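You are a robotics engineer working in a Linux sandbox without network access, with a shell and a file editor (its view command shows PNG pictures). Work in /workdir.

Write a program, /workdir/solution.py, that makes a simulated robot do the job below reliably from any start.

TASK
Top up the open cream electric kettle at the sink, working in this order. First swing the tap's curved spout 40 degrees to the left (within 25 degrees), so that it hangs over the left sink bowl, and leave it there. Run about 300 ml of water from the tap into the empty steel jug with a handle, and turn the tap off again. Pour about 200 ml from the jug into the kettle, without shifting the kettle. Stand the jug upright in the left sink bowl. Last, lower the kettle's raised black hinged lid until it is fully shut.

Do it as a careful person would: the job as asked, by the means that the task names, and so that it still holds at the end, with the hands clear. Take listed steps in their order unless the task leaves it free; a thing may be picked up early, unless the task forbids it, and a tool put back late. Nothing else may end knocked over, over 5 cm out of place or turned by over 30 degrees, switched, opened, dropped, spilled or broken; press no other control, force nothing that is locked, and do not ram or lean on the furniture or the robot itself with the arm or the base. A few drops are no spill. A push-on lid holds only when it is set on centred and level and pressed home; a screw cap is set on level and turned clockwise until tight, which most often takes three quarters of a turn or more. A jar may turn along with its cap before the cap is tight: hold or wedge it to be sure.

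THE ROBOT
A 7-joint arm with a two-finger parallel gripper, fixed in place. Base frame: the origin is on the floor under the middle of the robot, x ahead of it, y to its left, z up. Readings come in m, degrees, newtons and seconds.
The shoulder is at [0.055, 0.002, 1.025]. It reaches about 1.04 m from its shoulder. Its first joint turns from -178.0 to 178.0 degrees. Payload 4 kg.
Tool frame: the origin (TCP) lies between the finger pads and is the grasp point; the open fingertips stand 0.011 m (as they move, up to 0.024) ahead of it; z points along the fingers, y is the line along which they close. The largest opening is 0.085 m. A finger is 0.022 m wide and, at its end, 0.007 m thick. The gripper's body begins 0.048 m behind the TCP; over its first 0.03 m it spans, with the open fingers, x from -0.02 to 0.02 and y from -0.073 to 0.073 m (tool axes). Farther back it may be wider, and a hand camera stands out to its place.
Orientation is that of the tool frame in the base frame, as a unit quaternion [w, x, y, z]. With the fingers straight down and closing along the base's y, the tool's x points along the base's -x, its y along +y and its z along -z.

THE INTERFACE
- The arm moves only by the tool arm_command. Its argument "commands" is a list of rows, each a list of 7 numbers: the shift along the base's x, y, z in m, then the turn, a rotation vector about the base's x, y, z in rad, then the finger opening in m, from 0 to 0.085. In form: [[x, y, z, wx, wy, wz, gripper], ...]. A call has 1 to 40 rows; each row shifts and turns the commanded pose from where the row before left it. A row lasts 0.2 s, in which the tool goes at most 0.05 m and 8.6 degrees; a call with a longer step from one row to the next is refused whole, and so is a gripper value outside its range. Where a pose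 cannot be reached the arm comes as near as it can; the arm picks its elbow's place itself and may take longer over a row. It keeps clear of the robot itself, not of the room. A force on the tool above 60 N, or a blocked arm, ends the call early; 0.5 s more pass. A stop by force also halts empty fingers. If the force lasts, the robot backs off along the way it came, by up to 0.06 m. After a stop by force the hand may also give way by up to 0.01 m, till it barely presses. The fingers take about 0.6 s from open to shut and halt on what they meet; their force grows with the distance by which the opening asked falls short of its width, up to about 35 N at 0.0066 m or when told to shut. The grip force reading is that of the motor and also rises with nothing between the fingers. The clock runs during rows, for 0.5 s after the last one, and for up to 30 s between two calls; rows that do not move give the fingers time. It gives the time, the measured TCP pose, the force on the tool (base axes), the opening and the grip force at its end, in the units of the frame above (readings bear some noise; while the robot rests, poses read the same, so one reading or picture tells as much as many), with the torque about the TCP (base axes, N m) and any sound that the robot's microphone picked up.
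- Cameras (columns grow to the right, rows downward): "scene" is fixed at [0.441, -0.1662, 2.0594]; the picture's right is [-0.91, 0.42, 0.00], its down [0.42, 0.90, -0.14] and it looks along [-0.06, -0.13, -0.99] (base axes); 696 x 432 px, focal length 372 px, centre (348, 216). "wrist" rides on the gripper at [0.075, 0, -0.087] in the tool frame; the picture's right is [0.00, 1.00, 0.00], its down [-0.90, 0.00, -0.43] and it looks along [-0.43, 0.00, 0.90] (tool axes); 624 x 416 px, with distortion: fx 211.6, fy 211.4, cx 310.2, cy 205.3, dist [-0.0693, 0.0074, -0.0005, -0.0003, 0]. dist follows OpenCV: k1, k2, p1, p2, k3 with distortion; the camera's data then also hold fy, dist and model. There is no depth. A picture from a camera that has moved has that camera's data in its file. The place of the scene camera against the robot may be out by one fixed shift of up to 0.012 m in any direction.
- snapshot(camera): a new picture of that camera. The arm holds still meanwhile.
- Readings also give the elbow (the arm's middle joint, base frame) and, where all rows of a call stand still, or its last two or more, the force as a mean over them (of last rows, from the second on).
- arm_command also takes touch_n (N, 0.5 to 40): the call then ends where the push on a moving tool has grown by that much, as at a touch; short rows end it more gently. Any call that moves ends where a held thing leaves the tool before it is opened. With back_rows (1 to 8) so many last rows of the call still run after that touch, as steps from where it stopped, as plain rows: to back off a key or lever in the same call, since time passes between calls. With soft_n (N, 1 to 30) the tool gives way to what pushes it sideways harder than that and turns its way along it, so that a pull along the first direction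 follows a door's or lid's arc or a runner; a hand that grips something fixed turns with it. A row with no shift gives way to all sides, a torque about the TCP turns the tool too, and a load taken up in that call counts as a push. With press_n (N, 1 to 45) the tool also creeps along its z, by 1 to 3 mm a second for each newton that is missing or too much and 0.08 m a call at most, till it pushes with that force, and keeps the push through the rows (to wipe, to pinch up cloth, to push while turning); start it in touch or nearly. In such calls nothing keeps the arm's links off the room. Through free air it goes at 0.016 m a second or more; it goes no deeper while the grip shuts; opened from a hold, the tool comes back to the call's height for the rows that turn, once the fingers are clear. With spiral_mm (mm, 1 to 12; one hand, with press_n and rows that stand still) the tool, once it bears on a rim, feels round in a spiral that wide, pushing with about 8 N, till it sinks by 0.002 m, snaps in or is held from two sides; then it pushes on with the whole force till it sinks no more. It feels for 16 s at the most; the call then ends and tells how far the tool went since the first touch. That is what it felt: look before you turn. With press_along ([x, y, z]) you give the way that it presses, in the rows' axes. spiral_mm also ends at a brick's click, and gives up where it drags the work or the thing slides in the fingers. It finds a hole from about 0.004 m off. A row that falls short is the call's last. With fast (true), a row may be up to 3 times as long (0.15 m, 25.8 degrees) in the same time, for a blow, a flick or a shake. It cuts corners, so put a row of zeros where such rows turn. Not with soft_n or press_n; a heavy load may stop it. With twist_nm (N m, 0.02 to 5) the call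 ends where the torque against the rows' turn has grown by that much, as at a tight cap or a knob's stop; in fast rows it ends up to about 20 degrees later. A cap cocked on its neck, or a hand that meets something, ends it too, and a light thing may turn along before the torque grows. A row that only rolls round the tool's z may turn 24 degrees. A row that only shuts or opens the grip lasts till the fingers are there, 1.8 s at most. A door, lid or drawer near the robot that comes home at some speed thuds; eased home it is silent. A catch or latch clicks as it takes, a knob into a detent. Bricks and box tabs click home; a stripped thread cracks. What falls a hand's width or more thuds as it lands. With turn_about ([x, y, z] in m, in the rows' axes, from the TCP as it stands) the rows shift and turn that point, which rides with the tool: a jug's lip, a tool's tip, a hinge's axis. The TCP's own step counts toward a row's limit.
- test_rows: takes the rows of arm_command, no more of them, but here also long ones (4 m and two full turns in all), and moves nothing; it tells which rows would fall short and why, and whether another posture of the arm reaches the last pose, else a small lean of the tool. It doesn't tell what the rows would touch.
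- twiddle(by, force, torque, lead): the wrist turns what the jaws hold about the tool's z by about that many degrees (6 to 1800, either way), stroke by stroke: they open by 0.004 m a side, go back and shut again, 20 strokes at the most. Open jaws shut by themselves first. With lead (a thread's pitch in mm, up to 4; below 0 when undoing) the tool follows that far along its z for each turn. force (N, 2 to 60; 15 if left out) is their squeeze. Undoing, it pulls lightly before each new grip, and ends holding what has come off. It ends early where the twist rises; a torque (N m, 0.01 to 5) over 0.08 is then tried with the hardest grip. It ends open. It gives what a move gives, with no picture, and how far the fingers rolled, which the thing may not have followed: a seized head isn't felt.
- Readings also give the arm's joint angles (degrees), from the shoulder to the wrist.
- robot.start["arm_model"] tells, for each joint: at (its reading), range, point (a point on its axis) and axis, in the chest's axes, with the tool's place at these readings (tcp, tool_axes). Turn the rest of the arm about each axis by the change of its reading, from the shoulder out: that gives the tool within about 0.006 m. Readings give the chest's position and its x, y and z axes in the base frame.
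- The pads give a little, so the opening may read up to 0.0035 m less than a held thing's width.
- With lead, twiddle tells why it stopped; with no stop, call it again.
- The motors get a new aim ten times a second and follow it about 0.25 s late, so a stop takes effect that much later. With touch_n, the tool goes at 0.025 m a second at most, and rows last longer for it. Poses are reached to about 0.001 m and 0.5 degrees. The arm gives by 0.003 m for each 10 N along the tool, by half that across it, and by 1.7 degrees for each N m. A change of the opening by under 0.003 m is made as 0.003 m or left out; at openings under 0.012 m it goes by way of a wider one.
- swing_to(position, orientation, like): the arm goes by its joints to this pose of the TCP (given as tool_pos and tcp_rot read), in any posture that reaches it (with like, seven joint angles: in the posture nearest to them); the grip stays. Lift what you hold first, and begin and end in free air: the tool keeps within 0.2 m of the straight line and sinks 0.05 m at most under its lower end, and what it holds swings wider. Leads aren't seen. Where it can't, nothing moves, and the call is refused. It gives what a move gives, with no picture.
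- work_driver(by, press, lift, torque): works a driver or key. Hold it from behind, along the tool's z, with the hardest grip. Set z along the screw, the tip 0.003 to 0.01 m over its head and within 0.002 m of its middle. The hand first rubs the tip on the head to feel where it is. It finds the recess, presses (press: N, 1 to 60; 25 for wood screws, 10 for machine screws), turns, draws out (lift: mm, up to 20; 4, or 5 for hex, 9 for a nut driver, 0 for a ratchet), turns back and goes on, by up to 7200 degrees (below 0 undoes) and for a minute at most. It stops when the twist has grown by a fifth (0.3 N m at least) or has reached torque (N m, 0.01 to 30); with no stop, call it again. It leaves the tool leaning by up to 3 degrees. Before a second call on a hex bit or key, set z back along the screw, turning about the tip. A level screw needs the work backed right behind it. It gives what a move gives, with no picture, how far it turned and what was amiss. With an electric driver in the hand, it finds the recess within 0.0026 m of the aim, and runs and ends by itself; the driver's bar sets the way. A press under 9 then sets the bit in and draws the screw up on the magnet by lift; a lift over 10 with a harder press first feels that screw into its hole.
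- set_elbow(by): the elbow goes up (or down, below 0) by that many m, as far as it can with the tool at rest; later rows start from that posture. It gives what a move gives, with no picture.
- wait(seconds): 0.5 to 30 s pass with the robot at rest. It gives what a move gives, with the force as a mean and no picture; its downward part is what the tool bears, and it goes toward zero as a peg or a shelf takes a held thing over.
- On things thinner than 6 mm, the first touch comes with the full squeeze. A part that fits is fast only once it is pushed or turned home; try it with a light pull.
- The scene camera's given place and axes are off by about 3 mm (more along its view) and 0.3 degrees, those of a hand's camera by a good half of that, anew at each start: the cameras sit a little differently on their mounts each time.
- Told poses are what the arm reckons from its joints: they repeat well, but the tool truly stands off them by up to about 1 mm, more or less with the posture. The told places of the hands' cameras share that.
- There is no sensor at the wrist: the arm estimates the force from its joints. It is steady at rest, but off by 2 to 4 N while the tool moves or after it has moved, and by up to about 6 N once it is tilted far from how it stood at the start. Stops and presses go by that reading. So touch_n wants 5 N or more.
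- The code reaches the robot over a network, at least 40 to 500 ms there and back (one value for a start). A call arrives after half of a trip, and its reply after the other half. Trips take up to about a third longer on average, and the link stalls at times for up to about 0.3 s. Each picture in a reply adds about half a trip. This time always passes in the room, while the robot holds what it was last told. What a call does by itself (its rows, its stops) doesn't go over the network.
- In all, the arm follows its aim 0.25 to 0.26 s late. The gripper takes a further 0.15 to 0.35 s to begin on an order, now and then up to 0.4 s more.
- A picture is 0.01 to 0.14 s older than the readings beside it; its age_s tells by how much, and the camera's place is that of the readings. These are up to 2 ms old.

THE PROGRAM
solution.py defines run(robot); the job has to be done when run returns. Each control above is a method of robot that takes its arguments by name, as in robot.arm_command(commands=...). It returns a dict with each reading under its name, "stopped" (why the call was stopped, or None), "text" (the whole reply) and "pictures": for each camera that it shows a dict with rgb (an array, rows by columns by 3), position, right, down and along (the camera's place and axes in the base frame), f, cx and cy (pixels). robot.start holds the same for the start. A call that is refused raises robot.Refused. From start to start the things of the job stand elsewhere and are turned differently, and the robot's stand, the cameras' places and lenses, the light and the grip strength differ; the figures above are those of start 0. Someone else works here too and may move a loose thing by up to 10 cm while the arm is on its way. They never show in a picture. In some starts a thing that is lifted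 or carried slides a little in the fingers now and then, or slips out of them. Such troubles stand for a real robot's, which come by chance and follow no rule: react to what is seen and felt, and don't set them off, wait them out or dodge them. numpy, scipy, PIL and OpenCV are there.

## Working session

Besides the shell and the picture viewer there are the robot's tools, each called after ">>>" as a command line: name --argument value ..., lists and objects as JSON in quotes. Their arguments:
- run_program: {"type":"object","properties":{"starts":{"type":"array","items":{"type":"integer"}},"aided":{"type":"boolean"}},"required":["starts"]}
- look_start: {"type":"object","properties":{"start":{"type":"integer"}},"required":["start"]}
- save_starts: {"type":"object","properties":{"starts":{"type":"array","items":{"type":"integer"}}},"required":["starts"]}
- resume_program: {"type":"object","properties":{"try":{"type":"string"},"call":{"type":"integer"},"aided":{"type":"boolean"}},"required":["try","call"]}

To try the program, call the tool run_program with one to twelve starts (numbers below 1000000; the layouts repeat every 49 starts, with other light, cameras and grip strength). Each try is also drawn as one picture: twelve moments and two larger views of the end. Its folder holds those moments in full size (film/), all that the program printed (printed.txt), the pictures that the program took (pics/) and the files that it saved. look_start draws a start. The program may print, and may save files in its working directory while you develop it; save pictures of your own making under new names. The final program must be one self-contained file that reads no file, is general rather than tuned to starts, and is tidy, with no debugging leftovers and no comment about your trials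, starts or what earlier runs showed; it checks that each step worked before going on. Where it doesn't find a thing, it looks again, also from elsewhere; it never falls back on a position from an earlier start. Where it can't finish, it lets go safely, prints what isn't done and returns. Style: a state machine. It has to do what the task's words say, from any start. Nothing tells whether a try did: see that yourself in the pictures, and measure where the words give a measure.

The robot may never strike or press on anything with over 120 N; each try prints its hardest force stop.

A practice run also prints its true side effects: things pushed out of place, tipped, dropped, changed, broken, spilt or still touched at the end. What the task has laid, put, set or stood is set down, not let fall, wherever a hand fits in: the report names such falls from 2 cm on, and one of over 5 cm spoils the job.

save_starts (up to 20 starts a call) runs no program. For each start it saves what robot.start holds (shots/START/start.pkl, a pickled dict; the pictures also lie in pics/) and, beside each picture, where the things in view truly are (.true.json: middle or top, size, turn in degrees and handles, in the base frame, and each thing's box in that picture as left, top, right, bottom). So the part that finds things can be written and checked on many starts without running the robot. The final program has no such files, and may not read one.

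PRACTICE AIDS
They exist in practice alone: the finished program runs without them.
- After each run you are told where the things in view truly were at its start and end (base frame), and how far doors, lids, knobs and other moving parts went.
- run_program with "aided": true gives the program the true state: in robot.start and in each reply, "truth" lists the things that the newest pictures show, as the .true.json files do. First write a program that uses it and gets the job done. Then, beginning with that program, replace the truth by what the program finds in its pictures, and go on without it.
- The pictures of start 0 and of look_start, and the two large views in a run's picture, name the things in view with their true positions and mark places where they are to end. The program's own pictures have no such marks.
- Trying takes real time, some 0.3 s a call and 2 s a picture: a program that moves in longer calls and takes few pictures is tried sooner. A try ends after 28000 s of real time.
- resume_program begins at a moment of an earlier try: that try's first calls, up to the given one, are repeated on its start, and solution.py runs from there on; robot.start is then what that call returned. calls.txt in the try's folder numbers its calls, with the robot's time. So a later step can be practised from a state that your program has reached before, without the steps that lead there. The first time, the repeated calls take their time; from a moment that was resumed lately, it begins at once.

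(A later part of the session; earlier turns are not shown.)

```bash
cd /workdir && cat src/c_plan.py
```

```text
# ---------------------------------------------------------------- the arm and the room

IN_THE_OPEN, OPEN_Z = 0.04, 1.05  # the clearance and the height from which the hand may swing


def hand_balls(gap):
    """Balls (x, y, z, radius) that cover the fingers, and the rest of the hand."""
    half = gap / 2
    fingers = [(0, side * y, z, radius) for side in (-1, 1) for y, z, radius in [
        (half + 0.003, 0.012, 0.012), (half + 0.005, -0.008, 0.013),
        (half + 0.015, -0.032, 0.018), (0.4 * half + 0.036, -0.055, 0.019),
        (0.047, -0.080, 0.021)]] + [(0, 0, -0.075, 0.027)]
    rest = [(0, 0, z, 0.042) for z in (-0.115, -0.15, -0.185, -0.22, -0.26)] + [
        (0.083, 0, -0.103, 0.024), (0.05, 0, -0.12, 0.018),
        (0.058, 0.027, -0.16, 0.03), (0.058, -0.027, -0.16, 0.03)]
    return np.array(fingers), np.array(rest)


def jug_balls(jug):
    """Balls (x, y, z, radius) that cover the jug."""
    return np.column_stack([carry(jug, vec(0.0, 0.0, [0.0, -0.05, -0.095])), [0.062, 0.06, 0.058]])


JUG_HANDLE = np.array([[0.070, 0, -0.012], [0.084, 0, -0.022], [0.090, 0, -0.05], [0.090, 0, -0.08]])
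JUG_POINTS = np.vstack([ring(0.055, z, 14) for z in (0, -0.033, -0.066, -0.097)] + [JUG_HANDLE])


class Kinematics:
    """The arm's joints; all methods take any number of postures at once."""

    def __init__(self, start):
        model = start["arm_model"]
        chest = shift(start["chest position"])
        chest[:3, :3] = np.transpose(start["chest axes"])
        self.at = np.radians(model["at"])
        self.low, self.high = np.radians(model["range"]).T
        self.points = carry(chest, np.array(model["point"]))
        axes = np.array(model["axis"]) @ chest[:3, :3].T
        self.axes = axes / norm(axes)[:, None]
        tool = shift(model["tcp"])
        tool[:3, :3] = Rotation.from_matrix(np.transpose(model["tool_axes"])).as_matrix()
        self.tool = chest @ tool
        self.shoulder = self.points[1]
        self.upper_arm = norm(self.points[3] - self.points[1])
        self.forearm = norm(self.points[5] - self.points[3])
        self.hand = norm(place(self.tool) - self.points[5])

    def forward(self, q):
        """The tool's pose, and a point and the direction of each joint's axis."""
        moves = shift(self.points) @ turn(self.axes, q - self.at) @ shift(-self.points)
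        chain = np.stack(list(itertools.accumulate(np.moveaxis(moves, -3, 0), np.matmul)), -3)
        points = (chain[..., :3, :3] @ self.points[..., None])[..., 0] + place(chain)
        axes = (chain[..., :3, :3] @ self.axes[..., None])[..., 0]
        return chain[..., -1, :, :] @ self.tool, points, axes

    def approach(self, q, goal, rounds=3):
        """The posture that the arm's least joint motion leads to, and the error left."""
        for _ in range(rounds):
            tool, points, axes = self.forward(q)
            step, rotvec = difference(tool, goal)
            error = np.concatenate([step, 0.3 * rotvec], -1)
            rates = np.concatenate(
                [np.cross(axes, place(tool)[..., None, :] - points), 0.3 * axes], -1)
            normal = np.swapaxes(rates, -1, -2) @ rates + 1e-4 * np.eye(6)
            q = q + np.clip((rates @ np.linalg.solve(normal, error[..., None]))[..., 0], -0.4, 0.4)
        return q, norm(error)

    def wrist_reach(self, goal):
        return place(backed(goal, self.hand)) - self.shoulder

    def elbow_up(self, goal, flip):
        """The posture with the elbow on top and the wrist bent one way or the other."""
        reach = self.wrist_reach(goal)
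        a, b = self.upper_arm, self.forearm
        span = np.clip(norm(reach), a - b + 1e-3, a + b - 1e-3)
        q = np.zeros(reach.shape[:-1] + (7,))
        q[..., 0] = bearing(reach)
        q[..., 1] = (np.arccos(reach[..., 2] / norm(reach))
                     - np.arccos((a * a + span ** 2 - b * b) / (2 * a * span)))
        q[..., 3] = np.arccos((span ** 2 - a * a - b * b) / (2 * a * b))
        bend = inverse(self.forward(q)[0]) @ goal
        sign = np.where(flip, -1.0, 1.0)
        q[..., 4] = -np.arctan2(-sign * bend[..., 1, 2], -sign * bend[..., 0, 2])
        q[..., 5] = sign * tilt_of(bend)
        q[..., 6] = -np.arctan2(-sign * bend[..., 2, 1], sign * bend[..., 2, 0])
        return self.approach(q, goal, 6)[0]

    def slack(self, q):
        return np.minimum(q - self.low, self.high - q).min(-1)

    def link_balls(self, q):
        """The tool's pose, and balls that cover the arm up to the wrist."""
        tool, points, _ = self.forward(q)
        shoulder, elbow, wrist = (points[..., [joint], :] for joint in (1, 3, 5))
        centres = np.concatenate([
            shoulder + np.linspace(0.3, 1, 5)[:, None] * (elbow - shoulder),
            elbow + np.linspace(0.2, 1, 5)[:, None] * (wrist - elbow)], -2)
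        return tool, centres, np.array([0.06] * 4 + [0.068] + [0.055] * 4 + [0.06])


def rod(a, b, radius):
    a, b = np.array(a, float), np.array(b, float)

    def distance(p):
        share = np.clip((p - a) @ (b - a) / ((b - a) @ (b - a)), 0, 1)
        return norm(p - a - share[:, None] * (b - a)) - radius
    return np.minimum(a, b) - radius, np.maximum(a, b) + radius, distance


def block(low, high, rounding=0.0):
    """A box whose upright edges are rounded; with full rounding, a drum."""
    low, high = np.array(low, float), np.array(high, float)

    def distance(p):
        beyond = np.abs(p - (low + high) / 2) - (high - low) / 2
        flat = beyond[:, :2] + rounding
        side = norm(np.maximum(flat, 0)) + np.minimum(flat.max(-1), 0) - rounding
        both = np.stack([side, beyond[:, 2]], -1)
        return norm(np.maximum(both, 0)) + np.minimum(both.max(-1), 0)
    return low, high, distance


def drum(top, radius, height):
    return block(top - [radius, radius, height], top + [radius, radius, 0], radius)


def counter():
    low, high, solid = block([-0.555, -0.5, 0], [0.15, 0.93, DECK_Z + 0.012])

    def distance(p):
        inside = np.maximum(bowl_depth(p, LEFT_BOWL), bowl_depth(p, RIGHT_BOWL)) - 0.012
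        hollow = np.minimum(np.hypot(inside, np.maximum(p[:, 2] - high[2], 0)),
                            p[:, 2] - BOWL_Z)
        return np.where(inside > 0, hollow, solid(p))
    return low, high, distance


class Room:
    """What is known of the room. The poses are in the base frame."""

    def __init__(self):
        self.sink = None
        self.swing = 0.0
        self.lever = 0.0
        self.jug = None
        self.kettle = None
        self.lid = LID_OPEN

    def spout_line(self):
        arch = place(spout_frame(self.swing, np.linspace(0, np.pi, 9)))
        return np.vstack([arch[0] - 0.11 * Z, arch, [0.0, 0.0, 1.0]])

    def obstacles(self):
        """Name: (frame, shapes in that frame)."""
        line = self.spout_line()
        lever = carry(lever_frame(self.lever), np.array([[0, 0, 0], [0.09, 0, 0]]))
        things = {
            "mast": (np.eye(4), [rod([-0.05, 0.17, 0.75], [-0.05, 0.17, 1.6], 0.03),
                                 rod([-0.05, 0.17, 1.6], [-0.05, 0.17, 1.7], 0.1),
                                 rod([0.06, 0, 0.75], [0.06, 0, 0.93], 0.05)]),
            "furniture": (self.sink, [
                counter(), block([0.13, -0.6, 0], [0.5, 1.5, 2.5]),
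                block([-1.5, -1.2, 0], [0.5, -0.75, 2.5])]),
            "rack": (self.sink, [
                block([-0.40, 0.34, 0.89], [0.06, 0.92, 0.953]),
                block([-0.11, 0.57, 0.9], [0.06, 0.85, 1.04], 0.07),
                block([-0.08, 0.29, 0.9], [0.13, 0.65, 1.19], 0.06),
                block([0.0, 0.2, 1.1], [0.13, 0.55, 1.29])]),
            "tap": (self.sink, [
                rod([0, 0, 0.89], [0, 0, 0.99], 0.025), rod(line[0], line[0] + 0.02 * Z, 0.026),
                block([0.025, -0.195, 0.89], [0.085, -0.092, 1.147], 0.02)]),
            "spout": (self.sink, [rod(a, b, 0.014) for a, b in zip(line, line[1:])]),
            "lever": (self.sink, [rod(*lever, 0.006), rod(lever[0], [0, 0, 0.959], 0.022)])}
        if self.jug is not None:
            things["jug"] = (self.jug, [drum(np.zeros(3), JUG_R + 0.002, JUG_HEIGHT),
                                        rod(JUG_HANDLE[0], JUG_HANDLE[3], 0.016)])
        if self.kettle is not None:
            things["kettle"] = (self.kettle, [
                drum(0.002 * Z, 0.06, 0.1), drum(-0.05 * Z, 0.07, 0.15),
                rod([-0.04, 0, -0.01], [-0.068, 0, -0.01], 0.013),
                rod([0.07, 0, -0.01], [0.125, 0, -0.03], 0.022),
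                rod([0.125, 0, -0.03], [0.12, 0, -0.16], 0.022)])
            things["lid"] = (self.kettle @ lid_frame(self.lid), [
                block([-0.004, -0.06, -0.008], [LID_LENGTH + 0.002, 0.06, 0.012], 0.03),
                rod([0.075, 0, 0.01], [0.075, 0, 0.024], 0.014)])
        return things

    def clearance(self, centres, radii, ignored=()):
        """The least gap between balls (..., m) and the room, counted up to 0.05 m."""
        points = centres.reshape(-1, 3)
        least = np.full(len(points), 0.12)
        for name, (frame, shapes) in self.obstacles().items():
            if name in ignored:
                continue
            local = carry(inverse(frame), points)
            low = np.min([shape[0] for shape in shapes], 0) - 0.12
            high = np.max([shape[1] for shape in shapes], 0) + 0.12
            near = np.flatnonzero(((local > low) & (local < high)).all(-1))
            local = local[near]
            least[near] = np.min([least[near]] + [shape[2](local) for shape in shapes], 0)
        return np.minimum((least.reshape(centres.shape[:-1]) - radii).min(-1), 0.05)

    def hand_clearance(self, tool, gap, grip=None, touching=()):
        """grip is the held jug's pose in the tool frame; the fingers may meet what is named."""
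        fingers, rest = hand_balls(gap)
        gone = () if grip is None else ("jug",)
        least = np.minimum(
            self.clearance(carry(tool, fingers[:, :3]), fingers[:, 3], gone + touching),
            self.clearance(carry(tool, rest[:, :3]), rest[:, 3], gone))
        if grip is not None:
            least = np.minimum(least, self.clearance(carry(tool @ grip, JUG_POINTS), 0.004, gone))
        return least


class Rehearsal:
    """Many ways of doing a step, played through at once; those that fail drop out."""

    def __init__(self, arm, cost, entry=None, start=None):
        """They begin in fresh postures at the entry poses, or else at a start (posture and pose),
        or else as the arm stands."""
        self.kinematics, self.room = arm.kinematics, arm.room
        self.count = len(cost)
        if entry is None:
            posture, pose = start or (arm.joints, arm.aim)
            self.ways = np.arange(self.count)
            self.q, self.tool = np.broadcast_to(posture, (self.count, 7)), self.own(pose)
        else:
            self.ways = np.tile(np.arange(self.count), 2)
            self.tool = self.own(entry)
            self.q = self.kinematics.elbow_up(self.tool, np.repeat([False, True], self.count))
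        self.first = self.q
        self.cost = cost[self.ways]
        if entry is not None:
            self.cost = self.cost + 0.1 * norm(self.q - arm.joints)
            self.keep(self.kinematics.slack(self.q) > 4 * DEG)

    def own(self, poses):
        return np.broadcast_to(poses, (self.count, 4, 4))[self.ways]

    def keep(self, good):
        self.ways, self.q, self.first, self.tool, self.cost = (
            values[good] for values in (self.ways, self.q, self.first, self.tool, self.cost))

    def follow(self, route, gap, grip=None, touching=(), margin=0.008):
        """Play straight moves through the route's poses."""
        for goal in route:
            if not len(self.ways):
                break
            goal = self.own(goal)
            step, rotvec = difference(self.tool, goal)
            count = int(max(norm(step).max() / 0.03, norm(rotvec).max() / (8 * DEG))) + 1
            postures, errors = [self.q], []
            for pose in blend(self.tool, goal, np.arange(1, count + 1) / count):
                q, error = self.kinematics.approach(postures[-1], pose)
                postures.append(q)
                errors.append(error)
            travel = np.abs(np.diff(postures, axis=0)).max(-1)
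            postures = np.array(postures[1:])
            tool, centres, radii = self.kinematics.link_balls(postures)
            held = None if grip is None else self.own(grip)
            clear = np.minimum(
                self.room.clearance(centres, radii, () if grip is None else ("jug",)),
                self.room.hand_clearance(tool, gap, held, touching)).min(0)
            slack = self.kinematics.slack(postures).min(0)
            self.q, self.tool = postures[-1], goal
            self.cost = (self.cost + 0.15 * travel.sum(0) + (np.maximum(0.03 - clear, 0) / 0.02) ** 2
                         + (np.maximum(15 * DEG - slack, 0) / (12 * DEG)) ** 2)
            self.keep((np.max(errors, 0) < 0.002) & (clear > margin) & (slack > 3 * DEG)
                      & (travel.max(0) < 0.45))
        return self

    def best(self, purpose):
        """The number of the best way, and the posture that it begins in."""
        if not len(self.ways):
            raise Setback("found no clear way to " + purpose)
        winner = np.argmin(self.cost)
        return self.ways[winner], self.first[winner]


class Arm:
    """Moves the robot and keeps its latest readings."""

    def __init__(self, robot, room):
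        self.robot, self.room = robot, room
        self.kinematics = Kinematics(robot.start)
        self.reading = robot.start
        self.aim = self.tool
        self.gap = WIDE
        self.grip = None  # the held jug's pose in the tool frame
        self.sounds = ""
        self.random = np.random.default_rng(0)

    @property
    def joints(self):
        return np.radians(self.reading["joint angles"])

    @property
    def tool(self):
        pose = shift(self.reading["tool_pos"])
        pose[:3, :3] = Rotation.from_quat(np.roll(self.reading["tcp_rot"], -1)).as_matrix()
        return pose

    @property
    def width(self):
        return self.reading["finger_gap"]

    @property
    def pinching(self):
        return self.gap == SHUT and 0.002 < self.width < 0.017

    @property
    def jug(self):
        """The held jug's pose."""
        return self.aim @ self.grip

    @property
    def holding_jug(self):
        return self.grip is not None and self.pinching

    def balls(self):
        """Balls (x, y, z, radius) that cover the arm and the hand as they stand."""
        _, centres, radii = self.kinematics.link_balls(self.joints)
        hand = np.vstack(hand_balls(self.width))
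        return np.column_stack([np.vstack([centres, carry(self.tool, hand[:, :3])]),
                                np.concatenate([radii, hand[:, 3]])])

    def run_rows(self, poses, **options):
        """One row to each pose. Tells whether the rows were stopped early."""
        for first in range(0, len(poses), 40):
            part = np.array([self.aim, *poses[first:first + 40]])
            rows = np.column_stack([*difference(part[:-1], part[1:]),
                                    np.full(len(part) - 1, self.gap)])
            self.reading = self.robot.arm_command(commands=rows.tolist(), **options)
            self.aim = part[-1]
            self.sounds += str(self.reading.get("heard", ""))
            if self.reading["stopped"] or norm(place(self.tool) - place(self.aim)) > 0.012:
                self.aim = self.tool
                return True
        return False

    def rows_through(self, route, speed, spin_rate):
        """Rows along straight lines through the route, easing in and out."""
        corners = np.array([self.aim, *route])
        step, rotvec = difference(corners[:-1], corners[1:])
        lengths = np.maximum(norm(step) / speed, norm(rotvec) / spin_rate) / 0.2 + 1e-6
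        marks = np.concatenate([[0], np.cumsum(lengths)])
        count = int(marks[-1]) + 3
        pace = np.minimum(np.minimum(np.arange(count), np.arange(count)[::-1]) + 1, 3)
        poses = []
        for mark in np.cumsum(pace) / pace.sum() * marks[-1]:
            leg = min(np.searchsorted(marks, mark) - 1, len(lengths) - 1)
            share = (mark - marks[leg]) / lengths[leg]
            poses.append(blend(corners[leg], corners[leg + 1], [share])[0])
        return poses

    def move(self, *route, speed=0.2, spin_rate=35 * DEG):
        if route and self.run_rows(self.rows_through(route, speed, spin_rate)):
            raise Setback(f"a move fell short ({self.reading['stopped']})")

    def feel(self, *route, force, speed=0.025):
        """Move slowly until something is touched. Tells whether it was."""
        return self.run_rows(self.rows_through(route, speed, 20 * DEG), touch_n=force)

    def set_gap(self, gap):
        if gap != self.gap:
            self.gap = gap
            self.run_rows([self.aim] * 3)

    def pause(self, seconds):
        self.reading = self.robot.wait(seconds=seconds)

    def posture_clearance(self, postures):
        tool, centres, radii = self.kinematics.link_balls(postures)
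        clear = np.minimum(self.room.clearance(centres, radii),
                           self.room.hand_clearance(tool, self.gap))
        folded = norm(place(tool) - self.kinematics.shoulder) < 0.25
        return np.where(folded, -1.0, clear)

    def joint_line_is_clear(self, a, b):
        """Only next to its ends may a line be as tight as they are."""
        steps = np.arange(int(np.abs(b - a).max() / (2 * DEG)) + 2)
        clear = self.posture_clearance(np.linspace(a, b, len(steps)))
        need = np.minimum(clear[0] + 0.0015 * steps, clear[-1] + 0.0015 * steps[::-1]) - 0.003
        return bool((clear >= np.minimum(need, 0.03)).all())

    def free_postures(self, a, b, scatter, count=4000):
        """Postures in the open around the line from a to b, the nearest first."""
        shares, spread, rise = self.random.uniform(0, 1, (3, count, 1))
        shares = shares + spread * self.random.normal(0, 0.4, (count, 7))
        lift = np.array([0, -0.6, 0, -0.6, 0, 0, 0])
        stops = (a + shares * (b - a)
                 + scatter * spread * (rise * lift + self.random.normal(0, 0.25, (count, 7))))
        free = (self.kinematics.slack(stops) > 5 * DEG) & (self.posture_clearance(stops) > IN_THE_OPEN)
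        return stops[free][np.argsort((norm(stops - a) + norm(stops - b))[free])]

    def joint_route(self, goal):
        """Corners of a clear path in joint space, by way of one or two free postures if need be."""
        start, clear = self.joints, self.joint_line_is_clear
        if clear(start, goal):
            return [goal]
        firsts, lasts = [], []
        for scatter in (1.0, 2.0):
            for stop in self.free_postures(start, goal, scatter)[::8]:
                reached, leads_on = clear(start, stop), clear(stop, goal)
                if reached and leads_on:
                    return [stop, goal]
                firsts += [stop] * reached
                lasts += [stop] * leads_on
            pairs = sorted(itertools.product(firsts, lasts), key=lambda pair: norm(pair[0] - pair[1]))
            for first, last in pairs[:100]:
                if clear(first, last):
                    return [first, last, goal]
        raise Setback("found no clear way across")

    def swing_pieces(self, a, b):
        """Cut a line in joint space into pieces along which the tool goes nearly straight."""
        track = place(self.kinematics.forward(np.linspace(a, b, 11))[0])
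        bulge = norm(track - np.linspace(track[0], track[-1], 11)).max()
        sag = min(track[0, 2], track[-1, 2]) - track[:, 2].min()
        if bulge < 0.1 and sag < 0.025:
            return [b]
        return self.swing_pieces(a, (a + b) / 2) + self.swing_pieces((a + b) / 2, b)

    def swing(self, posture, pose):
        corners = [self.joints] + self.joint_route(posture)
        stops = [q for a, b in zip(corners, corners[1:]) for q in self.swing_pieces(a, b)]
        goals = [self.kinematics.forward(q)[0] for q in stops[:-1]] + [pose]
        for q, goal in zip(stops, goals):
            quaternion = np.roll(Rotation.from_matrix(goal[:3, :3]).as_quat(), 1)
            self.reading = self.robot.swing_to(position=place(goal).tolist(),
                                               orientation=quaternion.tolist(),
                                               like=np.degrees(q).tolist())
            self.aim = goal
            if self.reading["stopped"] or norm(place(self.tool) - place(goal)) > 0.01:
                self.aim = self.tool
                raise Setback(f"a swing fell short ({self.reading['stopped']})")

    def way_out(self, posture, pose, count=300):
        """A route of the empty hand from a pose into the open, and the posture that it ends in."""
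        if self.posture_clearance(posture) > IN_THE_OPEN and place(pose)[2] > OPEN_Z:
            return [pose], posture
        first, second = self.random.normal(0, 0.06, (2, count, 3))
        second = first + second
        second[:, 2] = np.maximum(OPEN_Z - place(pose)[2], 0) + np.abs(second[:, 2])
        route = [shift(first) @ pose, shift(second) @ pose]
        trial = Rehearsal(self, 3 * (norm(first) + norm(second - first)), start=(posture, pose))
        margin = min(self.posture_clearance(posture) - 0.002, 0.01)
        trial.follow(route, self.gap, margin=margin)
        trial.keep(self.posture_clearance(trial.q) > IN_THE_OPEN)
        trial.first = trial.q
        way, outside = trial.follow([route[0], pose], self.gap, margin=margin).best("the open")
        return [pose] + [corner[way] for corner in route], outside

    def climb_out(self):
        self.move(*self.way_out(self.joints, self.aim)[0][1:])

    def transfer(self, posture, pose):
        """Take the empty hand to a pose in the given posture."""
        if not self.joint_line_is_clear(self.joints, posture):
            self.climb_out()
        route = [pose]
        if not self.joint_line_is_clear(self.joints, posture):
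            route, posture = self.way_out(posture, pose)
        self.swing(posture, route.pop())
        Rehearsal(self, np.zeros(1)).follow(route[::-1], self.gap, margin=0.004).best("go in")
        self.move(*route[::-1])
```

```bash
cd /workdir && cat src/d_ways.py
```

```text
# ---------------------------------------------------------------- ways of doing the steps

CARRY_Z = 1.08  # the jug's rim, when its foot clears the rack, the deck and the lid
STANDING_Z = BOWL_Z + JUG_HEIGHT  # its rim, when it stands in a bowl
GATE = np.array([-0.30, 0.18])  # where the jug passes in and out of the left bowl
JUG_SPOTS = [(-0.25, 0.21), (-0.24, 0.17), (-0.22, 0.21), (-0.22, 0.25), (-0.19, 0.21),
             (-0.20, 0.18), (-0.175, 0.17)]  # for the jug at the end, the best first
PINCH_R, PINCH_DEPTH = 0.053, 0.021
LEANS_FULL, LEANS_EMPTY = (8, 15, 17, 20), (15, 18, 22, 26, 30, 36, 44)
OVER_RIM, TRIAL_LIFT = 0.07, 0.03


def outward(arm, point):
    return bearing(point - arm.kinematics.shoulder)


def plan_view(arm, target, azimuth, distance, slant, high):
    """A pose from which the hand's camera sees a target, so high above its picture's middle."""
    aside, flatter, farther = combinations(np.arange(-60, 61, 15) * DEG,
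                                           np.array([0, -8, 8, 16]) * DEG, [0, -0.2, 0.3])
    azimuth, angle = azimuth + aside, slant + flatter
    back = np.cos(angle)[:, None] * Z - np.sin(angle)[:, None] * heading(azimuth)
    eye = target + distance * (1 + farther[:, None]) * back
    poses = leaning(eye, azimuth, angle + CAMERA_PITCH - high) @ shift(-CAMERA_PLACE)
    trial = Rehearsal(arm, 1.5 * np.abs(aside) + 8 * np.abs(flatter) + 6 * np.abs(farther), poses)
    way, posture = trial.follow([poses], arm.gap, margin=0.012).best("a place to look from")
    return posture, poses[way]


def plan_swing(arm):
    """The posture to begin in, and the hand's poses along the spout's swing."""
    room = arm.room
    arc, pitch = combinations(np.array([15, 30, 45, 60]) * DEG, np.array([-15, 0, 15]) * DEG)
    before = room.swing
    swings = np.linspace(before, SPOUT_SWING, 9)
    grips = [backed(room.sink @ spout_frame(swing, arc) @ turn(Y, pitch), 0.003) for swing in swings]
    trial = Rehearsal(arm, np.abs(pitch) + np.abs(arc - 30 * DEG), backed(grips[0], 0.08))
    for room.swing, grip in zip([*swings, swings[-1]], [*grips, backed(grips[-1], 0.08)]):
        trial.follow([grip], 0.06, touching=("spout",))
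    room.swing = before
    way, posture = trial.best("swing the spout")
    return posture, [grip[way] for grip in grips]


def lever_grip(room, pitch, opening):
    return backed(room.sink @ lever_frame(opening) @ shift(0.075 * X) @ turn(Y, -pitch), 0.008)


def plan_lever(arm):
    """The posture to begin in, and the hand's pitch against the lever's axis."""
    pitch = np.array([15, 25, 35, 45, 55]) * DEG
    first, opened, shut = (lever_grip(arm.room, pitch, opening)
                           for opening in (arm.room.lever, LEVER_OPEN, 0.0))
    trial = Rehearsal(arm, 2 * np.abs(pitch - 30 * DEG), backed(first, 0.09))
    trial.follow([first], 0.03, touching=("lever",), margin=0.002)
    trial.follow([opened, shut], 0.01, touching=("lever",), margin=0.002)
    way, posture = trial.best("the tap's lever")
    return posture, pitch[way]


def lever_stroke(seconds):
    """The lever's openings, row by row, that run as much water as so many seconds fully open."""
    ramp = list(LEVER_OPEN * np.array([0.25, 0.5, 0.75]))
    ramp_rows = 2 * sum(opening - LEVER_SLACK for opening in ramp) / (LEVER_OPEN - LEVER_SLACK)
    hold = int(np.clip(round(seconds / 0.2 - ramp_rows), 1, 31))
    return ramp + [LEVER_OPEN] * hold + ramp[::-1] + [0.0, -3 * DEG, -3 * DEG], 0.2 * (ramp_rows + hold)


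def pinch(jug, azimuth, side, lean):
    """The hand with a finger on each face of the jug's wall, to its left or right."""
    spot = np.asarray(side)[..., None] * PINCH_R * heading(azimuth + np.pi / 2) - PINCH_DEPTH * Z
    return leaning(place(jug) + spot, azimuth, lean)


def pinch_choices(arm, leans):
    """Azimuth, side, lean and cost of the pinches that keep off the jug's handle.

    The more the fingers lean, the less of the curved wall they bear on, and the worse they hold.
    """
    jug = arm.room.jug
    aside, side, lean = combinations(np.arange(-84, 85, 12) * DEG, [-1, 1], np.array(leans) * DEG)
    azimuth = outward(arm, place(jug)) + aside
    from_handle = np.abs(wrap(azimuth + side * np.pi / 2 - yaw_of(jug)))
    cost = 0.3 * (np.abs(aside) + from_handle + arm.random.random(len(lean))) + (lean / (10 * DEG)) ** 2
    return [values[from_handle > 55 * DEG] for values in (azimuth, side, lean, cost)]


def rehearse_pinch(arm, cost, pinches):
    trial = Rehearsal(arm, cost, raised(pinches, OVER_RIM))
    return trial.follow([pinches], ASTRIDE, touching=("jug",))


def upright(room, spot, z, yaw):
    """The jug's pose over a spot in the sink's frame; its yaw is in the base frame."""
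    spot = np.asarray(spot)
    return shift(place(room.sink @ shift(vec(spot[..., 0], spot[..., 1], z)))) @ turn(Z, yaw)


def way_down(room, jug, spot, yaw):
    """The jug's poses from where it hangs to just over a spot on the left bowl's floor."""
    landing = [upright(room, spot, STANDING_Z + height, yaw) for height in (0.04, 0.015)]
    if np.min(place(jug)[..., 2]) < DECK_Z:
        return landing
    return way_up(room, yaw)[::-1] + landing


def lifted(jug):
    """The jug upright and high enough to clear the rack, or in a bowl, the bowl's floor."""
    x, y, z = place(jug)
    return planar(x, y, CARRY_Z if z > DECK_Z else STANDING_Z + 0.04, yaw_of(jug))


def plan_fetch(arm, spot):
    """The posture to begin in, and a pinch with which the jug can be stood on the spot."""
    room = arm.room
    azimuth, side, lean, cost = (np.repeat(values, 5) for values in pinch_choices(arm, LEANS_EMPTY))
    aside = np.resize(np.array([-30, -15, 0, 15, 30]) * DEG, len(cost))
    yaw = yaw_of(room.jug) + yaw_of(room.sink) + aside - azimuth
    pinches = pinch(room.jug, azimuth, side, lean)
    grip = inverse(pinches) @ room.jug
    start = lifted(room.jug)
    trial = rehearse_pinch(arm, cost + 0.3 * np.abs(aside), pinches)
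    trial.follow([start @ inverse(grip)], SHUT, touching=("jug",))
    trial.follow([jug @ inverse(grip) for jug in way_down(room, start, spot, yaw)], SHUT, grip)
    way, posture = trial.best("fetch the jug")
    return posture, pinches[way]


def plan_set_down(arm, spots):
    """The hand's route for standing the held jug on one of the spots, best on the first."""
    room, grip = arm.room, arm.grip
    choice, aside = combinations(range(len(spots)), np.arange(-100, 101, 5) * DEG)
    yaw = yaw_of(room.sink) + aside - bearing(inverse(grip)[:3, 0])
    jugs = way_down(room, arm.aim @ grip, np.array(spots)[choice.astype(int)], yaw)
    route = [jug @ inverse(grip) for jug in jugs]
    trial = Rehearsal(arm, 0.3 * choice + 0.3 * np.abs(aside)).follow(route, SHUT, grip, margin=0.004)
    trial.follow([raised(route[-1], -0.015), raised(route[-1], 0.05)], ASTRIDE, touching=("jug",),
                 margin=0.002)
    way, _ = trial.best("set the jug down")
    return [pose[way] for pose in route]


class Pours:
    """Random ways to pour into the kettle, each with one of the grips given.

    A way's numbers are the lip's angle from the fingers, the azimuth of the pour, the lip's
    least height over the kettle, how steeply it comes down to that, its shift away from the
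    lid, and how much higher the jug comes in.
    """

    FIRST_TILT, LAST_TILT = 40 * DEG, 78 * DEG
    LOW = np.array([70 * DEG, -2 * np.pi, 0.01, 0.04, 0.0, 0.0])
    HIGH = np.array([290 * DEG, 2 * np.pi, 0.11, 0.11, 0.012, 0.06])
    SCATTER = np.array([15 * DEG, 15 * DEG, 0.02, 0.02, 0.004, 0.02])

    def __init__(self, arm, grips, cost, like=None, count=12000, kept=200):
        self.room = room = arm.room
        self.choice = arm.random.integers(len(grips), size=count)
        self.grip = grips[self.choice]
        self.numbers = arm.random.uniform(self.LOW, self.HIGH, (count, 6))
        if like is not None:
            scatter = arm.random.uniform(0, 1, (count // 4, 1)) * self.SCATTER
            self.numbers[::4] = np.clip(arm.random.normal(like, scatter), self.LOW, self.HIGH)
        self.cost = cost[self.choice] + self.numbers[:, 2:5] @ [60, 35, 60]
        self.keep(np.abs(wrap(self.around)) > 50 * DEG)
        self.keep(np.abs(wrap(self.numbers[:, 1] - yaw_of(room.kettle))) < 115 * DEG)
        for hand in (self.hand(self.FIRST_TILT), self.hand(self.LAST_TILT), self.hover()):
            span = norm(arm.kinematics.wrist_reach(hand))
            self.cost = self.cost + np.where(span < 0.725, (np.maximum(span - 0.67, 0) / 0.06) ** 2, np.inf)
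        self.keep(np.isfinite(self.cost))
        for tilt in (self.LAST_TILT, self.FIRST_TILT, 60 * DEG):
            clear = room.hand_clearance(self.hand(tilt), SHUT, self.grip)
            self.cost = self.cost + (np.maximum(0.02 - clear, 0) / 0.015) ** 2
            self.keep(clear > 0.008)
        self.keep(np.argsort(self.cost + arm.random.exponential(4, len(self.cost)))[:kept])

    def keep(self, which):
        for name in ("choice", "grip", "numbers", "cost"):
            setattr(self, name, getattr(self, name)[which])

    @property
    def around(self):
        """The lip's angle from the jug's handle."""
        return bearing(place(inverse(self.grip))) + self.numbers[..., 0]

    def hand(self, tilt, higher=0.0):
        """The lip comes down as the jug's belly rises off the kettle's rim."""
        _, azimuth, height, steepness, off_lid, _ = self.numbers.T
        over = shift(vec(-off_lid, 0.0, height + higher + steepness / np.tan(tilt)))
        lip = place(self.room.kettle @ over) - 0.014 * heading(azimuth)
        jug = shift(lip) @ turn(Z, azimuth) @ turn(Y, tilt) @ shift(-JUG_R * X) @ turn(Z, -self.around)
        return jug @ inverse(self.grip)

    def hover(self):
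        return self.hand(32 * DEG, self.numbers[..., 5])

    def way_there(self, jug):
        """The hand's route from a jug that hangs over the left bowl to the hover."""
        yaw = yaw_of(jug)
        halfway = yaw + wrap(self.numbers[..., 1] - self.around - yaw) / 2
        return [upright(self.room, [-0.34, -0.05], CARRY_Z, halfway) @ inverse(self.grip), self.hover()]

    def rehearse(self, trial, jug):
        tilts = [self.hand(tilt) for tilt in np.linspace(self.FIRST_TILT, self.LAST_TILT, 4)]
        return trial.follow(self.way_there(jug) + tilts, SHUT, self.grip, margin=0.006)


def pour_stroke(last):
    """The jug's tilts, row by row, for a pour that goes as far as the last tilt."""
    span = last - Pours.FIRST_TILT
    forth = np.linspace(Pours.FIRST_TILT, last, int(span / (2 * DEG)) + 2)
    back = np.linspace(last, Pours.FIRST_TILT, int(span / (5 * DEG)) + 2)
    return [*forth[1:], *[last] * 4, *back[1:]]


def way_up(room, yaw):
    """The jug's poses from the left bowl's floor to over its rim."""
    return [upright(room, GATE + [0.03, 0], 0.87, yaw), upright(room, GATE, CARRY_Z, yaw)]


def plan_take(arm):
    """The posture to begin in, a pinch with which the jug can be poured from and brought back,
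    and the numbers of that pour."""
    room, jug = arm.room, arm.room.jug
    azimuth, side, lean, cost = pinch_choices(arm, LEANS_FULL)
    pinches = pinch(jug, azimuth, side, lean)
    grips = inverse(pinches) @ jug
    jugs = [lifted(jug), upright(room, JUG_SPOTS[-2], STANDING_Z + 0.015, yaw_of(jug)),
            *way_up(room, yaw_of(jug))]
    lift = rehearse_pinch(arm, cost, pinches)
    lift.follow([pose @ inverse(grips) for pose in jugs], SHUT, grips, margin=0.006).best("the jug")
    like, best = None, None
    for _ in range(4):
        pours = Pours(arm, grips[lift.ways], lift.cost, like)
        start = lift.q[pours.choice], lift.tool[pours.choice]
        trial = pours.rehearse(Rehearsal(arm, pours.cost, start=start), jug)
        if len(trial.ways) and (best is None or trial.cost.min() < best[0]):
            way, _ = trial.best("pour into the kettle")
            like, best = pours.numbers[way], (trial.cost.min(), pours.choice[way])
    if best is None:
        raise Setback("found no clear way to pour into the kettle")
    return lift.first[best[1]], pinches[lift.ways[best[1]]], like


def plan_pour(arm, like):
    """The best way to pour with the jug as it is held."""
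    pours = Pours(arm, arm.grip[None], np.zeros(1), like)
    trial = pours.rehearse(Rehearsal(arm, pours.cost), arm.jug)
    way, _ = trial.best("pour into the kettle")
    pours.keep(way)
    return pours


def plan_lookout(arm, pour, count=2000, kept=80):
    """A pose on the way to the pour from which the hand's camera sees the kettle past the jug."""
    room, jug = arm.room, arm.jug
    halfway = pour.way_there(jug)[0] @ arm.grip
    change = arm.random.uniform(-1, 1, (count, 3)) * [0.2, 0.2, 60 * DEG]
    change[0] = 0
    poses = shift(vec(*change[:, :2].T, 0.0)) @ halfway @ turn(Z, change[:, 2]) @ inverse(arm.grip)
    rays = carry(inverse(poses) @ room.kettle, ring(0.08, 0.0, 12)) - CAMERA_PLACE
    balls = np.vstack([hand_balls(0.008)[0], jug_balls(arm.grip)])
    toward = balls[:, :3] - CAMERA_PLACE
    hidden = rays @ toward.T > norm(rays)[..., None] * np.sqrt(norm(toward) ** 2 - balls[:, 3] ** 2)
    up, aside, ahead = np.moveaxis(carry(turn(Y, CAMERA_PITCH), rays), -1, 0)
    hidden = hidden.any(-1) | (np.abs(up) > 0.85 * ahead) | (np.abs(aside) > 1.2 * ahead)
    offset = norm((place(poses @ shift(CAMERA_PLACE)) - place(room.kettle))[:, :2])
    cost = 15 * hidden.mean(-1) + 10 * offset + norm(change * [5, 5, 1])
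    tried = np.append(np.argsort(cost + arm.random.exponential(1, count))[:kept], 0)
    trial = Rehearsal(arm, cost[tried]).follow([poses[tried]], SHUT, arm.grip, margin=0.006)
    way, _ = pour.rehearse(trial, jug).best("the kettle")
    debug('lookout hidden', hidden.mean(-1)[tried[way]], offset[tried[way]])
    return poses[tried[way]]


def plan_lid(arm, count=600):
    """The posture to begin in, and the route on which the shut fingertips stroke the lid down."""
    room, draw = arm.room, arm.random.uniform
    aside, lean = draw(-100, 100, count) * DEG, draw(0, 50, count) * DEG
    early, roll = draw(10, 45, count) * DEG, draw(-90, 90, count) * DEG
    around = draw(50, 90, count) * DEG * arm.random.choice([-1, 1], count)
    spot = shift(0.036 * heading(around) + [LID_MIDDLE + 0.003, 0, 0.02])
    azimuth = outward(arm, place(room.kettle)) + aside

    def fingertips_at(opening):
        tips = place(room.kettle @ lid_frame(opening) @ spot)
        return backed(leaning(tips, azimuth, lean), 0.012) @ turn(Z, roll)
    shares = np.linspace(1, 0, 11)
    route = [fingertips_at(share * (room.lid + early) + (1 - share) * 8 * DEG) for share in shares]
    entry = raised(route[0], 0.07)
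    trial = Rehearsal(arm, 0.3 * np.abs(aside) + 2 * lean + early, entry).follow(route[:1], SHUT)
    before = room.lid
    for share, pose in zip(shares[1:], route[1:]):
        room.lid = share * before
        trial.follow([pose], SHUT, touching=("lid",), margin=0.004)
    room.lid = before
    way, posture = trial.best("the kettle's lid")
    return posture, [entry[way]] + [pose[way] for pose in route]
```

```bash
cd /workdir && cat src/b_see.py
```

```text
# ---------------------------------------------------------------- pictures

CHANNELS = {"bright": [1 / 3] * 3, "blue": [-1, 0, 1], "black": [-1.05, -0.05, 0.95]}


class View:
    """A picture and its camera, which sits off its told place by misfit, in its own axes."""

    def __init__(self, picture, misfit=np.zeros(3)):
        self.light = np.log(np.float32(picture["rgb"]) + 12)
        self.axes = np.array([picture["right"], picture["down"], picture["along"]])
        self.position = picture["position"] + misfit @ self.axes
        self.focal = np.array([picture["f"], picture.get("fy", picture["f"])])
        self.centre = np.array([picture["cx"], picture["cy"]])
        self.distortion = np.array(picture.get("dist", np.zeros(5)), float)
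        self.images = {}

    def blank_out(self, balls):
        """Forget what the balls (x, y, z, radius) hide."""
        pixels = np.stack(np.indices(self.light.shape[:2])[::-1], -1)
        flat = cv2.undistortPoints(((pixels - self.centre) / self.focal).reshape(-1, 1, 2),
                                   np.eye(3), self.distortion)
        rays = vec(*flat[:, 0].T, 1.0).reshape(self.light.shape) @ self.axes
        rays /= norm(rays)[..., None]
        for toward, radius in zip(balls[:, :3] - self.position, balls[:, 3]):
            if norm(toward) > radius + 0.012:
                self.light[rays @ toward > np.sqrt(toward @ toward - radius ** 2)] = np.nan
        self.images.clear()
        return self

    def project(self, points):
        """The pixels of points; those far out of sight get pixels off the picture."""
        x, y, z = np.moveaxis((points - self.position) @ self.axes.T, -1, 0)
        x, y = x / np.maximum(z, 1e-6), y / np.maximum(z, 1e-6)
        r2 = x * x + y * y
        k1, k2, p1, p2, k3 = self.distortion
        scale = 1 + r2 * (k1 + r2 * (k2 + r2 * k3)) + 2 * (p2 * x + p1 * y)
        bent = np.stack([x * scale + p2 * r2, y * scale + p1 * r2], -1)
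        return np.where(r2[..., None] < 4.5, bent * self.focal + self.centre, -100.0)

    def read(self, points, channel, blur=1.0):
        """A channel of the log picture, blurred by so many pixels; nan where it is not seen."""
        if (channel, blur) not in self.images:
            size = 2 * int(2 * blur + 0.5) + 1
            sharp = self.light @ np.float32(CHANNELS[channel])
            self.images[channel, blur] = cv2.GaussianBlur(sharp, (size, size), blur)
        pixels = np.moveaxis(self.project(points), -1, 0)[::-1]
        return ndimage.map_coordinates(self.images[channel, blur], pixels, order=1, cval=np.nan)

    def pixel_size(self, point):
        return norm(point - self.position) / self.focal[0]


class Line:
    """A line on a thing: points along it, and the directions out across it.

    Its tests rate each point from -1 to 1, for each of the thing's poses.
    """

    def __init__(self, points, across):
        self.points, self.across = points, across

    def probe(self, view, poses, width, sides, channel="bright"):
        """The picture at so many widths beside the line; a width is 1.5 pixels at least."""
        pixel = view.pixel_size(carry(poses, np.nan_to_num(self.points)).mean((0, 1)))
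        width = max(width, 1.5 * pixel)
        blur = max(round(0.8 * width / pixel) / 2, 0.5)
        return [view.read(carry(poses, self.points + side * width * self.across), channel, blur)
                for side in sides]

    def edge(self, view, poses, width):
        """Is it brighter outside of the line than inside?"""
        inside, outside = self.probe(view, poses, width, (-1, 1))
        return saturate(outside - inside, 0.4)

    def lip(self, view, poses, width):
        """Is the line brighter than its inside?"""
        inside, on = self.probe(view, poses, width, (-1, 0))
        return saturate(on - inside, 0.3)

    def ridge(self, view, poses, width):
        """Is the line brighter than both of its sides?"""
        inside, on, outside = self.probe(view, poses, width, (-1, 0, 1))
        return saturate(on - (inside + outside) / 2 - np.abs(inside - outside) / 4, 0.15)

    def shore(self, view, poses, width):
        """Is it bluer inside of the line than outside? Water is bluer than steel."""
        inside, outside = self.probe(view, poses, width, (-1, 1), "blue")
        return saturate(inside - outside, 0.1)


def trace(corners, count):
    """The line through the corners; its outside is to the right."""
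    corners = np.array(corners)
    marks = np.concatenate([[0], np.cumsum(norm(np.diff(corners, axis=0)))])
    ends = np.transpose([np.interp(np.linspace(0, marks[-1], 2 * count + 1), marks, column)
                         for column in corners.T])
    across = np.cross(np.diff(ends[::2], axis=0), Z)
    return Line(ends[1::2], across / norm(across)[:, None])


def saturate(contrast, scale):
    return contrast / (np.abs(contrast) + scale)


def support(*ratings, doubt=0.3):
    """The mean of the ratings that are in sight, discounted where these are few."""
    ratings = np.concatenate(ratings, -1)
    seen = np.isfinite(ratings).sum(-1)
    return np.nansum(ratings, -1) / (seen + doubt * (ratings.shape[-1] - seen))


def peaks(score, guesses, apart, count):
    """The best guesses, each of which differs from the better ones by more than apart."""
    parts = np.array_split(guesses, len(guesses) // 2000 + 1)
    guesses, best = guesses[np.argsort(-np.concatenate([score(part) for part in parts]))], []
    while len(best) < count and len(guesses):
        best.append(guesses[0])
        guesses = guesses[(np.abs(guesses - guesses[0]) > apart).any(-1)]
    return best


def climb(score, guesses, spread, rounds=10):
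    """The numbers near one of the guesses that score best, and their score.

    Each round samples around the best tenth of the last one (the cross-entropy method).
    """
    random, tops = np.random.default_rng(0), []
    for guess in guesses:
        covariance = np.diag(np.square(spread))
        for _ in range(rounds):
            steps = random.multivariate_normal(0 * guess, covariance, 60 * len(guess))
            steps = steps[np.argsort(-score(guess + steps))[:len(steps) // 10]]
            guess, covariance = guess + steps.mean(0), steps.T @ steps / len(steps)
        tops.append(guess)
    scores = [score(top[None])[0] for top in tops]
    return tops[np.argmax(scores)], max(scores)


# ---------------------------------------------------------------- finding things

def bowl_edge(bowl):
    around = heading((np.arange(65) + 0.5) * np.pi / 32)
    corners = bowl + (BOWL_HALF - BOWL_CORNER) * np.sign(around[:, :2])
    return trace(vec(*corners.T, BOWL_EDGE_Z) + BOWL_CORNER * around, 56)


def kettle_rim():
    angles = np.arange(55, 306)
    radii = np.interp(np.abs(angles - 180), [0, 5, 10, 15, 20, 25, 30, 45],
                      [0.0778, 0.0764, 0.072, 0.067, 0.0628, 0.0593, 0.058, KETTLE_R])
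    return trace(radii[:, None] * heading(angles * DEG), 60)


BOWL_EDGES = [bowl_edge(LEFT_BOWL), bowl_edge(RIGHT_BOWL)]
JUG_RIM = Line(ring(JUG_R), ring(1.0))
JUG_WIRES = [trace([[0.061, y, -0.008], [0.073, y, -0.010]], 5) for y in (-0.0078, 0.0078)]
KETTLE_MOUTH, KETTLE_RIM = Line(ring(KETTLE_R), ring(1.0)), kettle_rim()
LID_POINTS = np.vstack([ring(0.02, 0.002, 6), ring(0.04, 0.002, 14)]) + LID_MIDDLE * X


def sink_from_afar(views, shoulder):
    """The sink's pose, roughly, or None. The robot stands somewhere before it."""
    def pose(numbers):
        x, y, yaw = np.transpose(numbers)
        return planar(*shoulder[:2], 0.0, yaw) @ shift(vec(x, y, 0.0))

    def score(width):
        return lambda numbers: support(*(bowl.edge(view, pose(numbers), width)
                                         for view in views for bowl in BOWL_EDGES))
    guesses = combinations(np.arange(0.6, 1.01, 0.03), np.arange(-0.45, 0.2, 0.03),
                           np.arange(-100, 61, 2.5) * DEG).T
    guesses = peaks(score(0.02), guesses, [0.06, 0.15, 10 * DEG], 4)
    numbers, best = climb(score(0.006), guesses, [0.015, 0.015, 1.2 * DEG])
    return pose(numbers) if best > 0.35 else None


def sink_from_near(views, sink):
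    """The sink's pose and the misfit of the hand's camera, from views turned differently."""
    def pose(numbers):
        x, y, yaw = np.transpose(numbers[..., :3])
        return sink @ planar(x + LEFT_BOWL[0], y, 0.0, yaw) @ shift(-LEFT_BOWL[0] * X)

    def score(width):
        def rate(numbers):
            misfit = numbers[:, 3:]
            seen = support(*(bowl.edge(view, shift(-misfit @ view.axes) @ pose(numbers), width)
                             for view in views for bowl in BOWL_EDGES))
            return seen - 0.002 * norm(misfit / [0.0015, 0.0015, 0.003]) ** 2
        return rate
    numbers, _ = climb(score(0.008), [np.zeros(6)], [0.008, 0.008, 0.01, 0.001, 0.001, 0.002], 6)
    numbers, best = climb(score(0.0035), [numbers], [0.002, 0.002, 0.003, 0.001, 0.001, 0.002])
    if best < 0.4:
        raise Setback("the bowls do not show clearly")
    return pose(numbers), numbers[3:]


def jug_rim(view, sink, near=None):
    """The middle of the standing jug's rim, on or by the rack or in the left bowl, or None."""
    flat = combinations(np.arange(-0.52, 0.0, 0.004), np.arange(0.0, 0.95, 0.004)).T
    beside = flat[(flat[:, 0] < -0.05) & (flat[:, 1] > 0.35)]
    in_bowl = flat[bowl_depth(flat, LEFT_BOWL) > JUG_R]
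    feet = np.vstack([vec(*beside.T, RACK_Z), vec(*beside.T, DECK_Z), vec(*in_bowl.T, BOWL_Z)])
    spots = carry(sink, feet + JUG_HEIGHT * Z)
    if near is not None:
        spots = spots[norm(spots - near) < 0.13]
    if not len(spots):
        return None

    def rough(places):
        return (support(JUG_RIM.lip(view, shift(places), 0.004))
                + 0.5 * support(JUG_RIM.ridge(view, shift(places), 0.004)))

    def fine(places):
        return support(JUG_RIM.ridge(view, shift(places), 0.002))
    rim, best = climb(fine, peaks(rough, spots, 0.006, 5), [0.0015, 0.0015, 0.001])
    debug('jug', best)
    return rim if best > 0.35 else None


def handle_yaw(view, rim):
    """Which way the standing jug's handle points, from a view straight down on it."""
    yaws = np.arange(0, 360, 1.5) * DEG
    jugs = shift(rim) @ turn(Z, yaws)
    scores = support(*(wire.ridge(view, jugs, 0.005) for wire in JUG_WIRES), doubt=1.0)
    debug('handle', scores.max(), scores[np.abs(wrap(yaws - yaws[np.argmax(scores)])) > 25 * DEG].max())
    return yaws[np.argmax(scores)]


def water_score(view, jugs, levels, width):
    """How well the water's edge shows at these levels, as far as the mouth lets it be seen."""
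    up, around = jugs[:, None, 2, :3], ring(1.0)
    slope = up * [1, 1, 0] / up[..., 2:]
    steepness = np.maximum(norm(slope), 1e-6)[..., None]
    rise = (slope * around).sum(-1, keepdims=True)
    depth = levels[:, None, None] - rise * JUG_FLOOR_R
    up_the_wall = (Z + JUG_FLARE * around) / (1 + JUG_FLARE * rise)
    points = (JUG_FLOOR_R * around - JUG_DEPTH * Z
              + depth * np.where(depth > 0, up_the_wall, slope / steepness ** 2))
    across = np.where(depth > 0, around, slope / steepness)
    across = across - (across * up).sum(-1, keepdims=True) * up
    eye = carry(inverse(jugs), view.position[None])
    mouth = points + (eye - points) * points[..., 2:] / (points - eye)[..., 2:]
    seen = (norm(mouth) < JUG_R - 0.006) & (points[..., 2] < 0)
    line = Line(np.where(seen[..., None], points, np.nan), across / (norm(across)[..., None] + 1e-9))
    return support(line.shore(view, jugs, width), doubt=0.5)


def water_in(view, jug):
    """The ml in the jug."""
    tilt = tilt_of(jug)
    levels = np.arange(jug_level(tilt, 0.0), JUG_DEPTH, 0.00025)
    scores = water_score(view, np.broadcast_to(jug, (len(levels), 4, 4)), levels, 0.0015)
    debug('water', scores.max())
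    return jug_volume(tilt, levels[np.argmax(scores)]) if scores.max() > 0.2 else 0.0


def held_jug(view, tool, grip, volume):
    """The jug's pose in the hand, or None. It may have slid and turned since it was gripped so."""
    def pose(numbers):
        return tool @ shift(numbers[..., :3]) @ spin(numbers[..., 3:5] @ grip[:3, :2].T) @ grip

    def score(width):
        def rate(numbers):
            jugs = pose(numbers)
            change = np.log1p((numbers[:, :5] / ([0.002] * 3 + [2 * DEG] * 2)) ** 2).sum(-1)
            return (support(JUG_RIM.ridge(view, jugs, width), doubt=0.6) - 0.003 * change
                    + water_score(view, jugs, level + numbers[:, 5], width))
        return rate
    level = jug_level(tilt_of(tool @ grip), volume)
    x, z, pitch = combinations(np.arange(-0.018, 0.019, 0.003), np.arange(-0.009, 0.025, 0.003),
                               np.arange(-30, 31, 3) * DEG)
    guesses = np.column_stack([x, 0 * x, z, np.outer(pitch, grip[1, :2]), 0 * x])
    guesses = [np.zeros(6)] + peaks(score(0.004), guesses, [0.006] * 3 + [8 * DEG] * 3, 2)
    numbers, _ = climb(score(0.004), guesses, [0.002, 0.002, 0.002, 2 * DEG, 2 * DEG, 0.006], 6)
    numbers, _ = climb(score(0.002), [numbers], [0.001, 0.001, 0.001, DEG, DEG, 0.002], 12)
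    clear = support(JUG_RIM.ridge(view, pose(numbers)[None], 0.002), doubt=0.6)[0]
    debug('held', clear, numbers[:3] * 1e3, numbers[3:5] / DEG)
    return inverse(tool) @ pose(numbers) if clear > 0.25 else None


def kettle_score(view, kettles, width):
    """How well the kettle's rim and its raised lid show."""
    around = view.read(carry(kettles.mean(0), ring(0.15)), "black")
    usual = np.median(around[np.isfinite(around)]) if np.isfinite(around).any() else np.nan
    lid = view.read(carry(kettles @ lid_frame(LID_OPEN), LID_POINTS), "black") - usual
    return (support(KETTLE_RIM.ridge(view, kettles, width)) + support(KETTLE_RIM.lip(view, kettles, width))
            + 0.6 * support(saturate(lid, 0.1)))


def open_kettle(view, sink):
    """The pose of the open kettle in the right bowl, or None."""
    def pose(numbers):
        x, y, z, yaw = np.transpose(numbers)
        return sink @ planar(x, y, KETTLE_Z + z, yaw)

    def mouth(numbers):
        return (support(KETTLE_MOUTH.lip(view, pose(numbers), 0.004))
                + 0.3 * support(KETTLE_MOUTH.shore(view, pose(numbers), 0.012)))

    def whole(width):
        return lambda numbers: kettle_score(view, pose(numbers), width) - (numbers[:, 2] / 0.02) ** 2
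    spots = combinations(np.arange(-0.45, 0.0, 0.004), np.arange(-0.4, -0.05, 0.004), [0], [0]).T
    turns = combinations([-0.003, 0, 0.003], [-0.003, 0, 0.003], [0], np.arange(0, 360, 8) * DEG).T
    guesses = np.vstack([spot + turns for spot in peaks(mouth, spots, 0.008, 30)])
    guesses = peaks(whole(0.004), guesses, [0.008, 0.008, 1, 20 * DEG], 8)
    numbers, best = climb(whole(0.003), guesses, [0.002, 0.002, 0.002, 4 * DEG])
    debug('kettle', best, numbers[2] * 1e3)
    return pose(numbers * [1, 1, 0, 1]) if best > 0.92 else None


def agreed(readings, expected):
    """A volume from the first reading that agrees with the expected one or with an earlier one."""
    earlier = [expected]
    for reading in readings:
        debug('reading', reading, 'expected', expected)
        for other in earlier:
            if abs(reading - other) < 30:
                return (2 * reading + other) / 3
        earlier.append(reading)
    raise Setback("the water's level does not show clearly")


def debug(*values):
    pass
```

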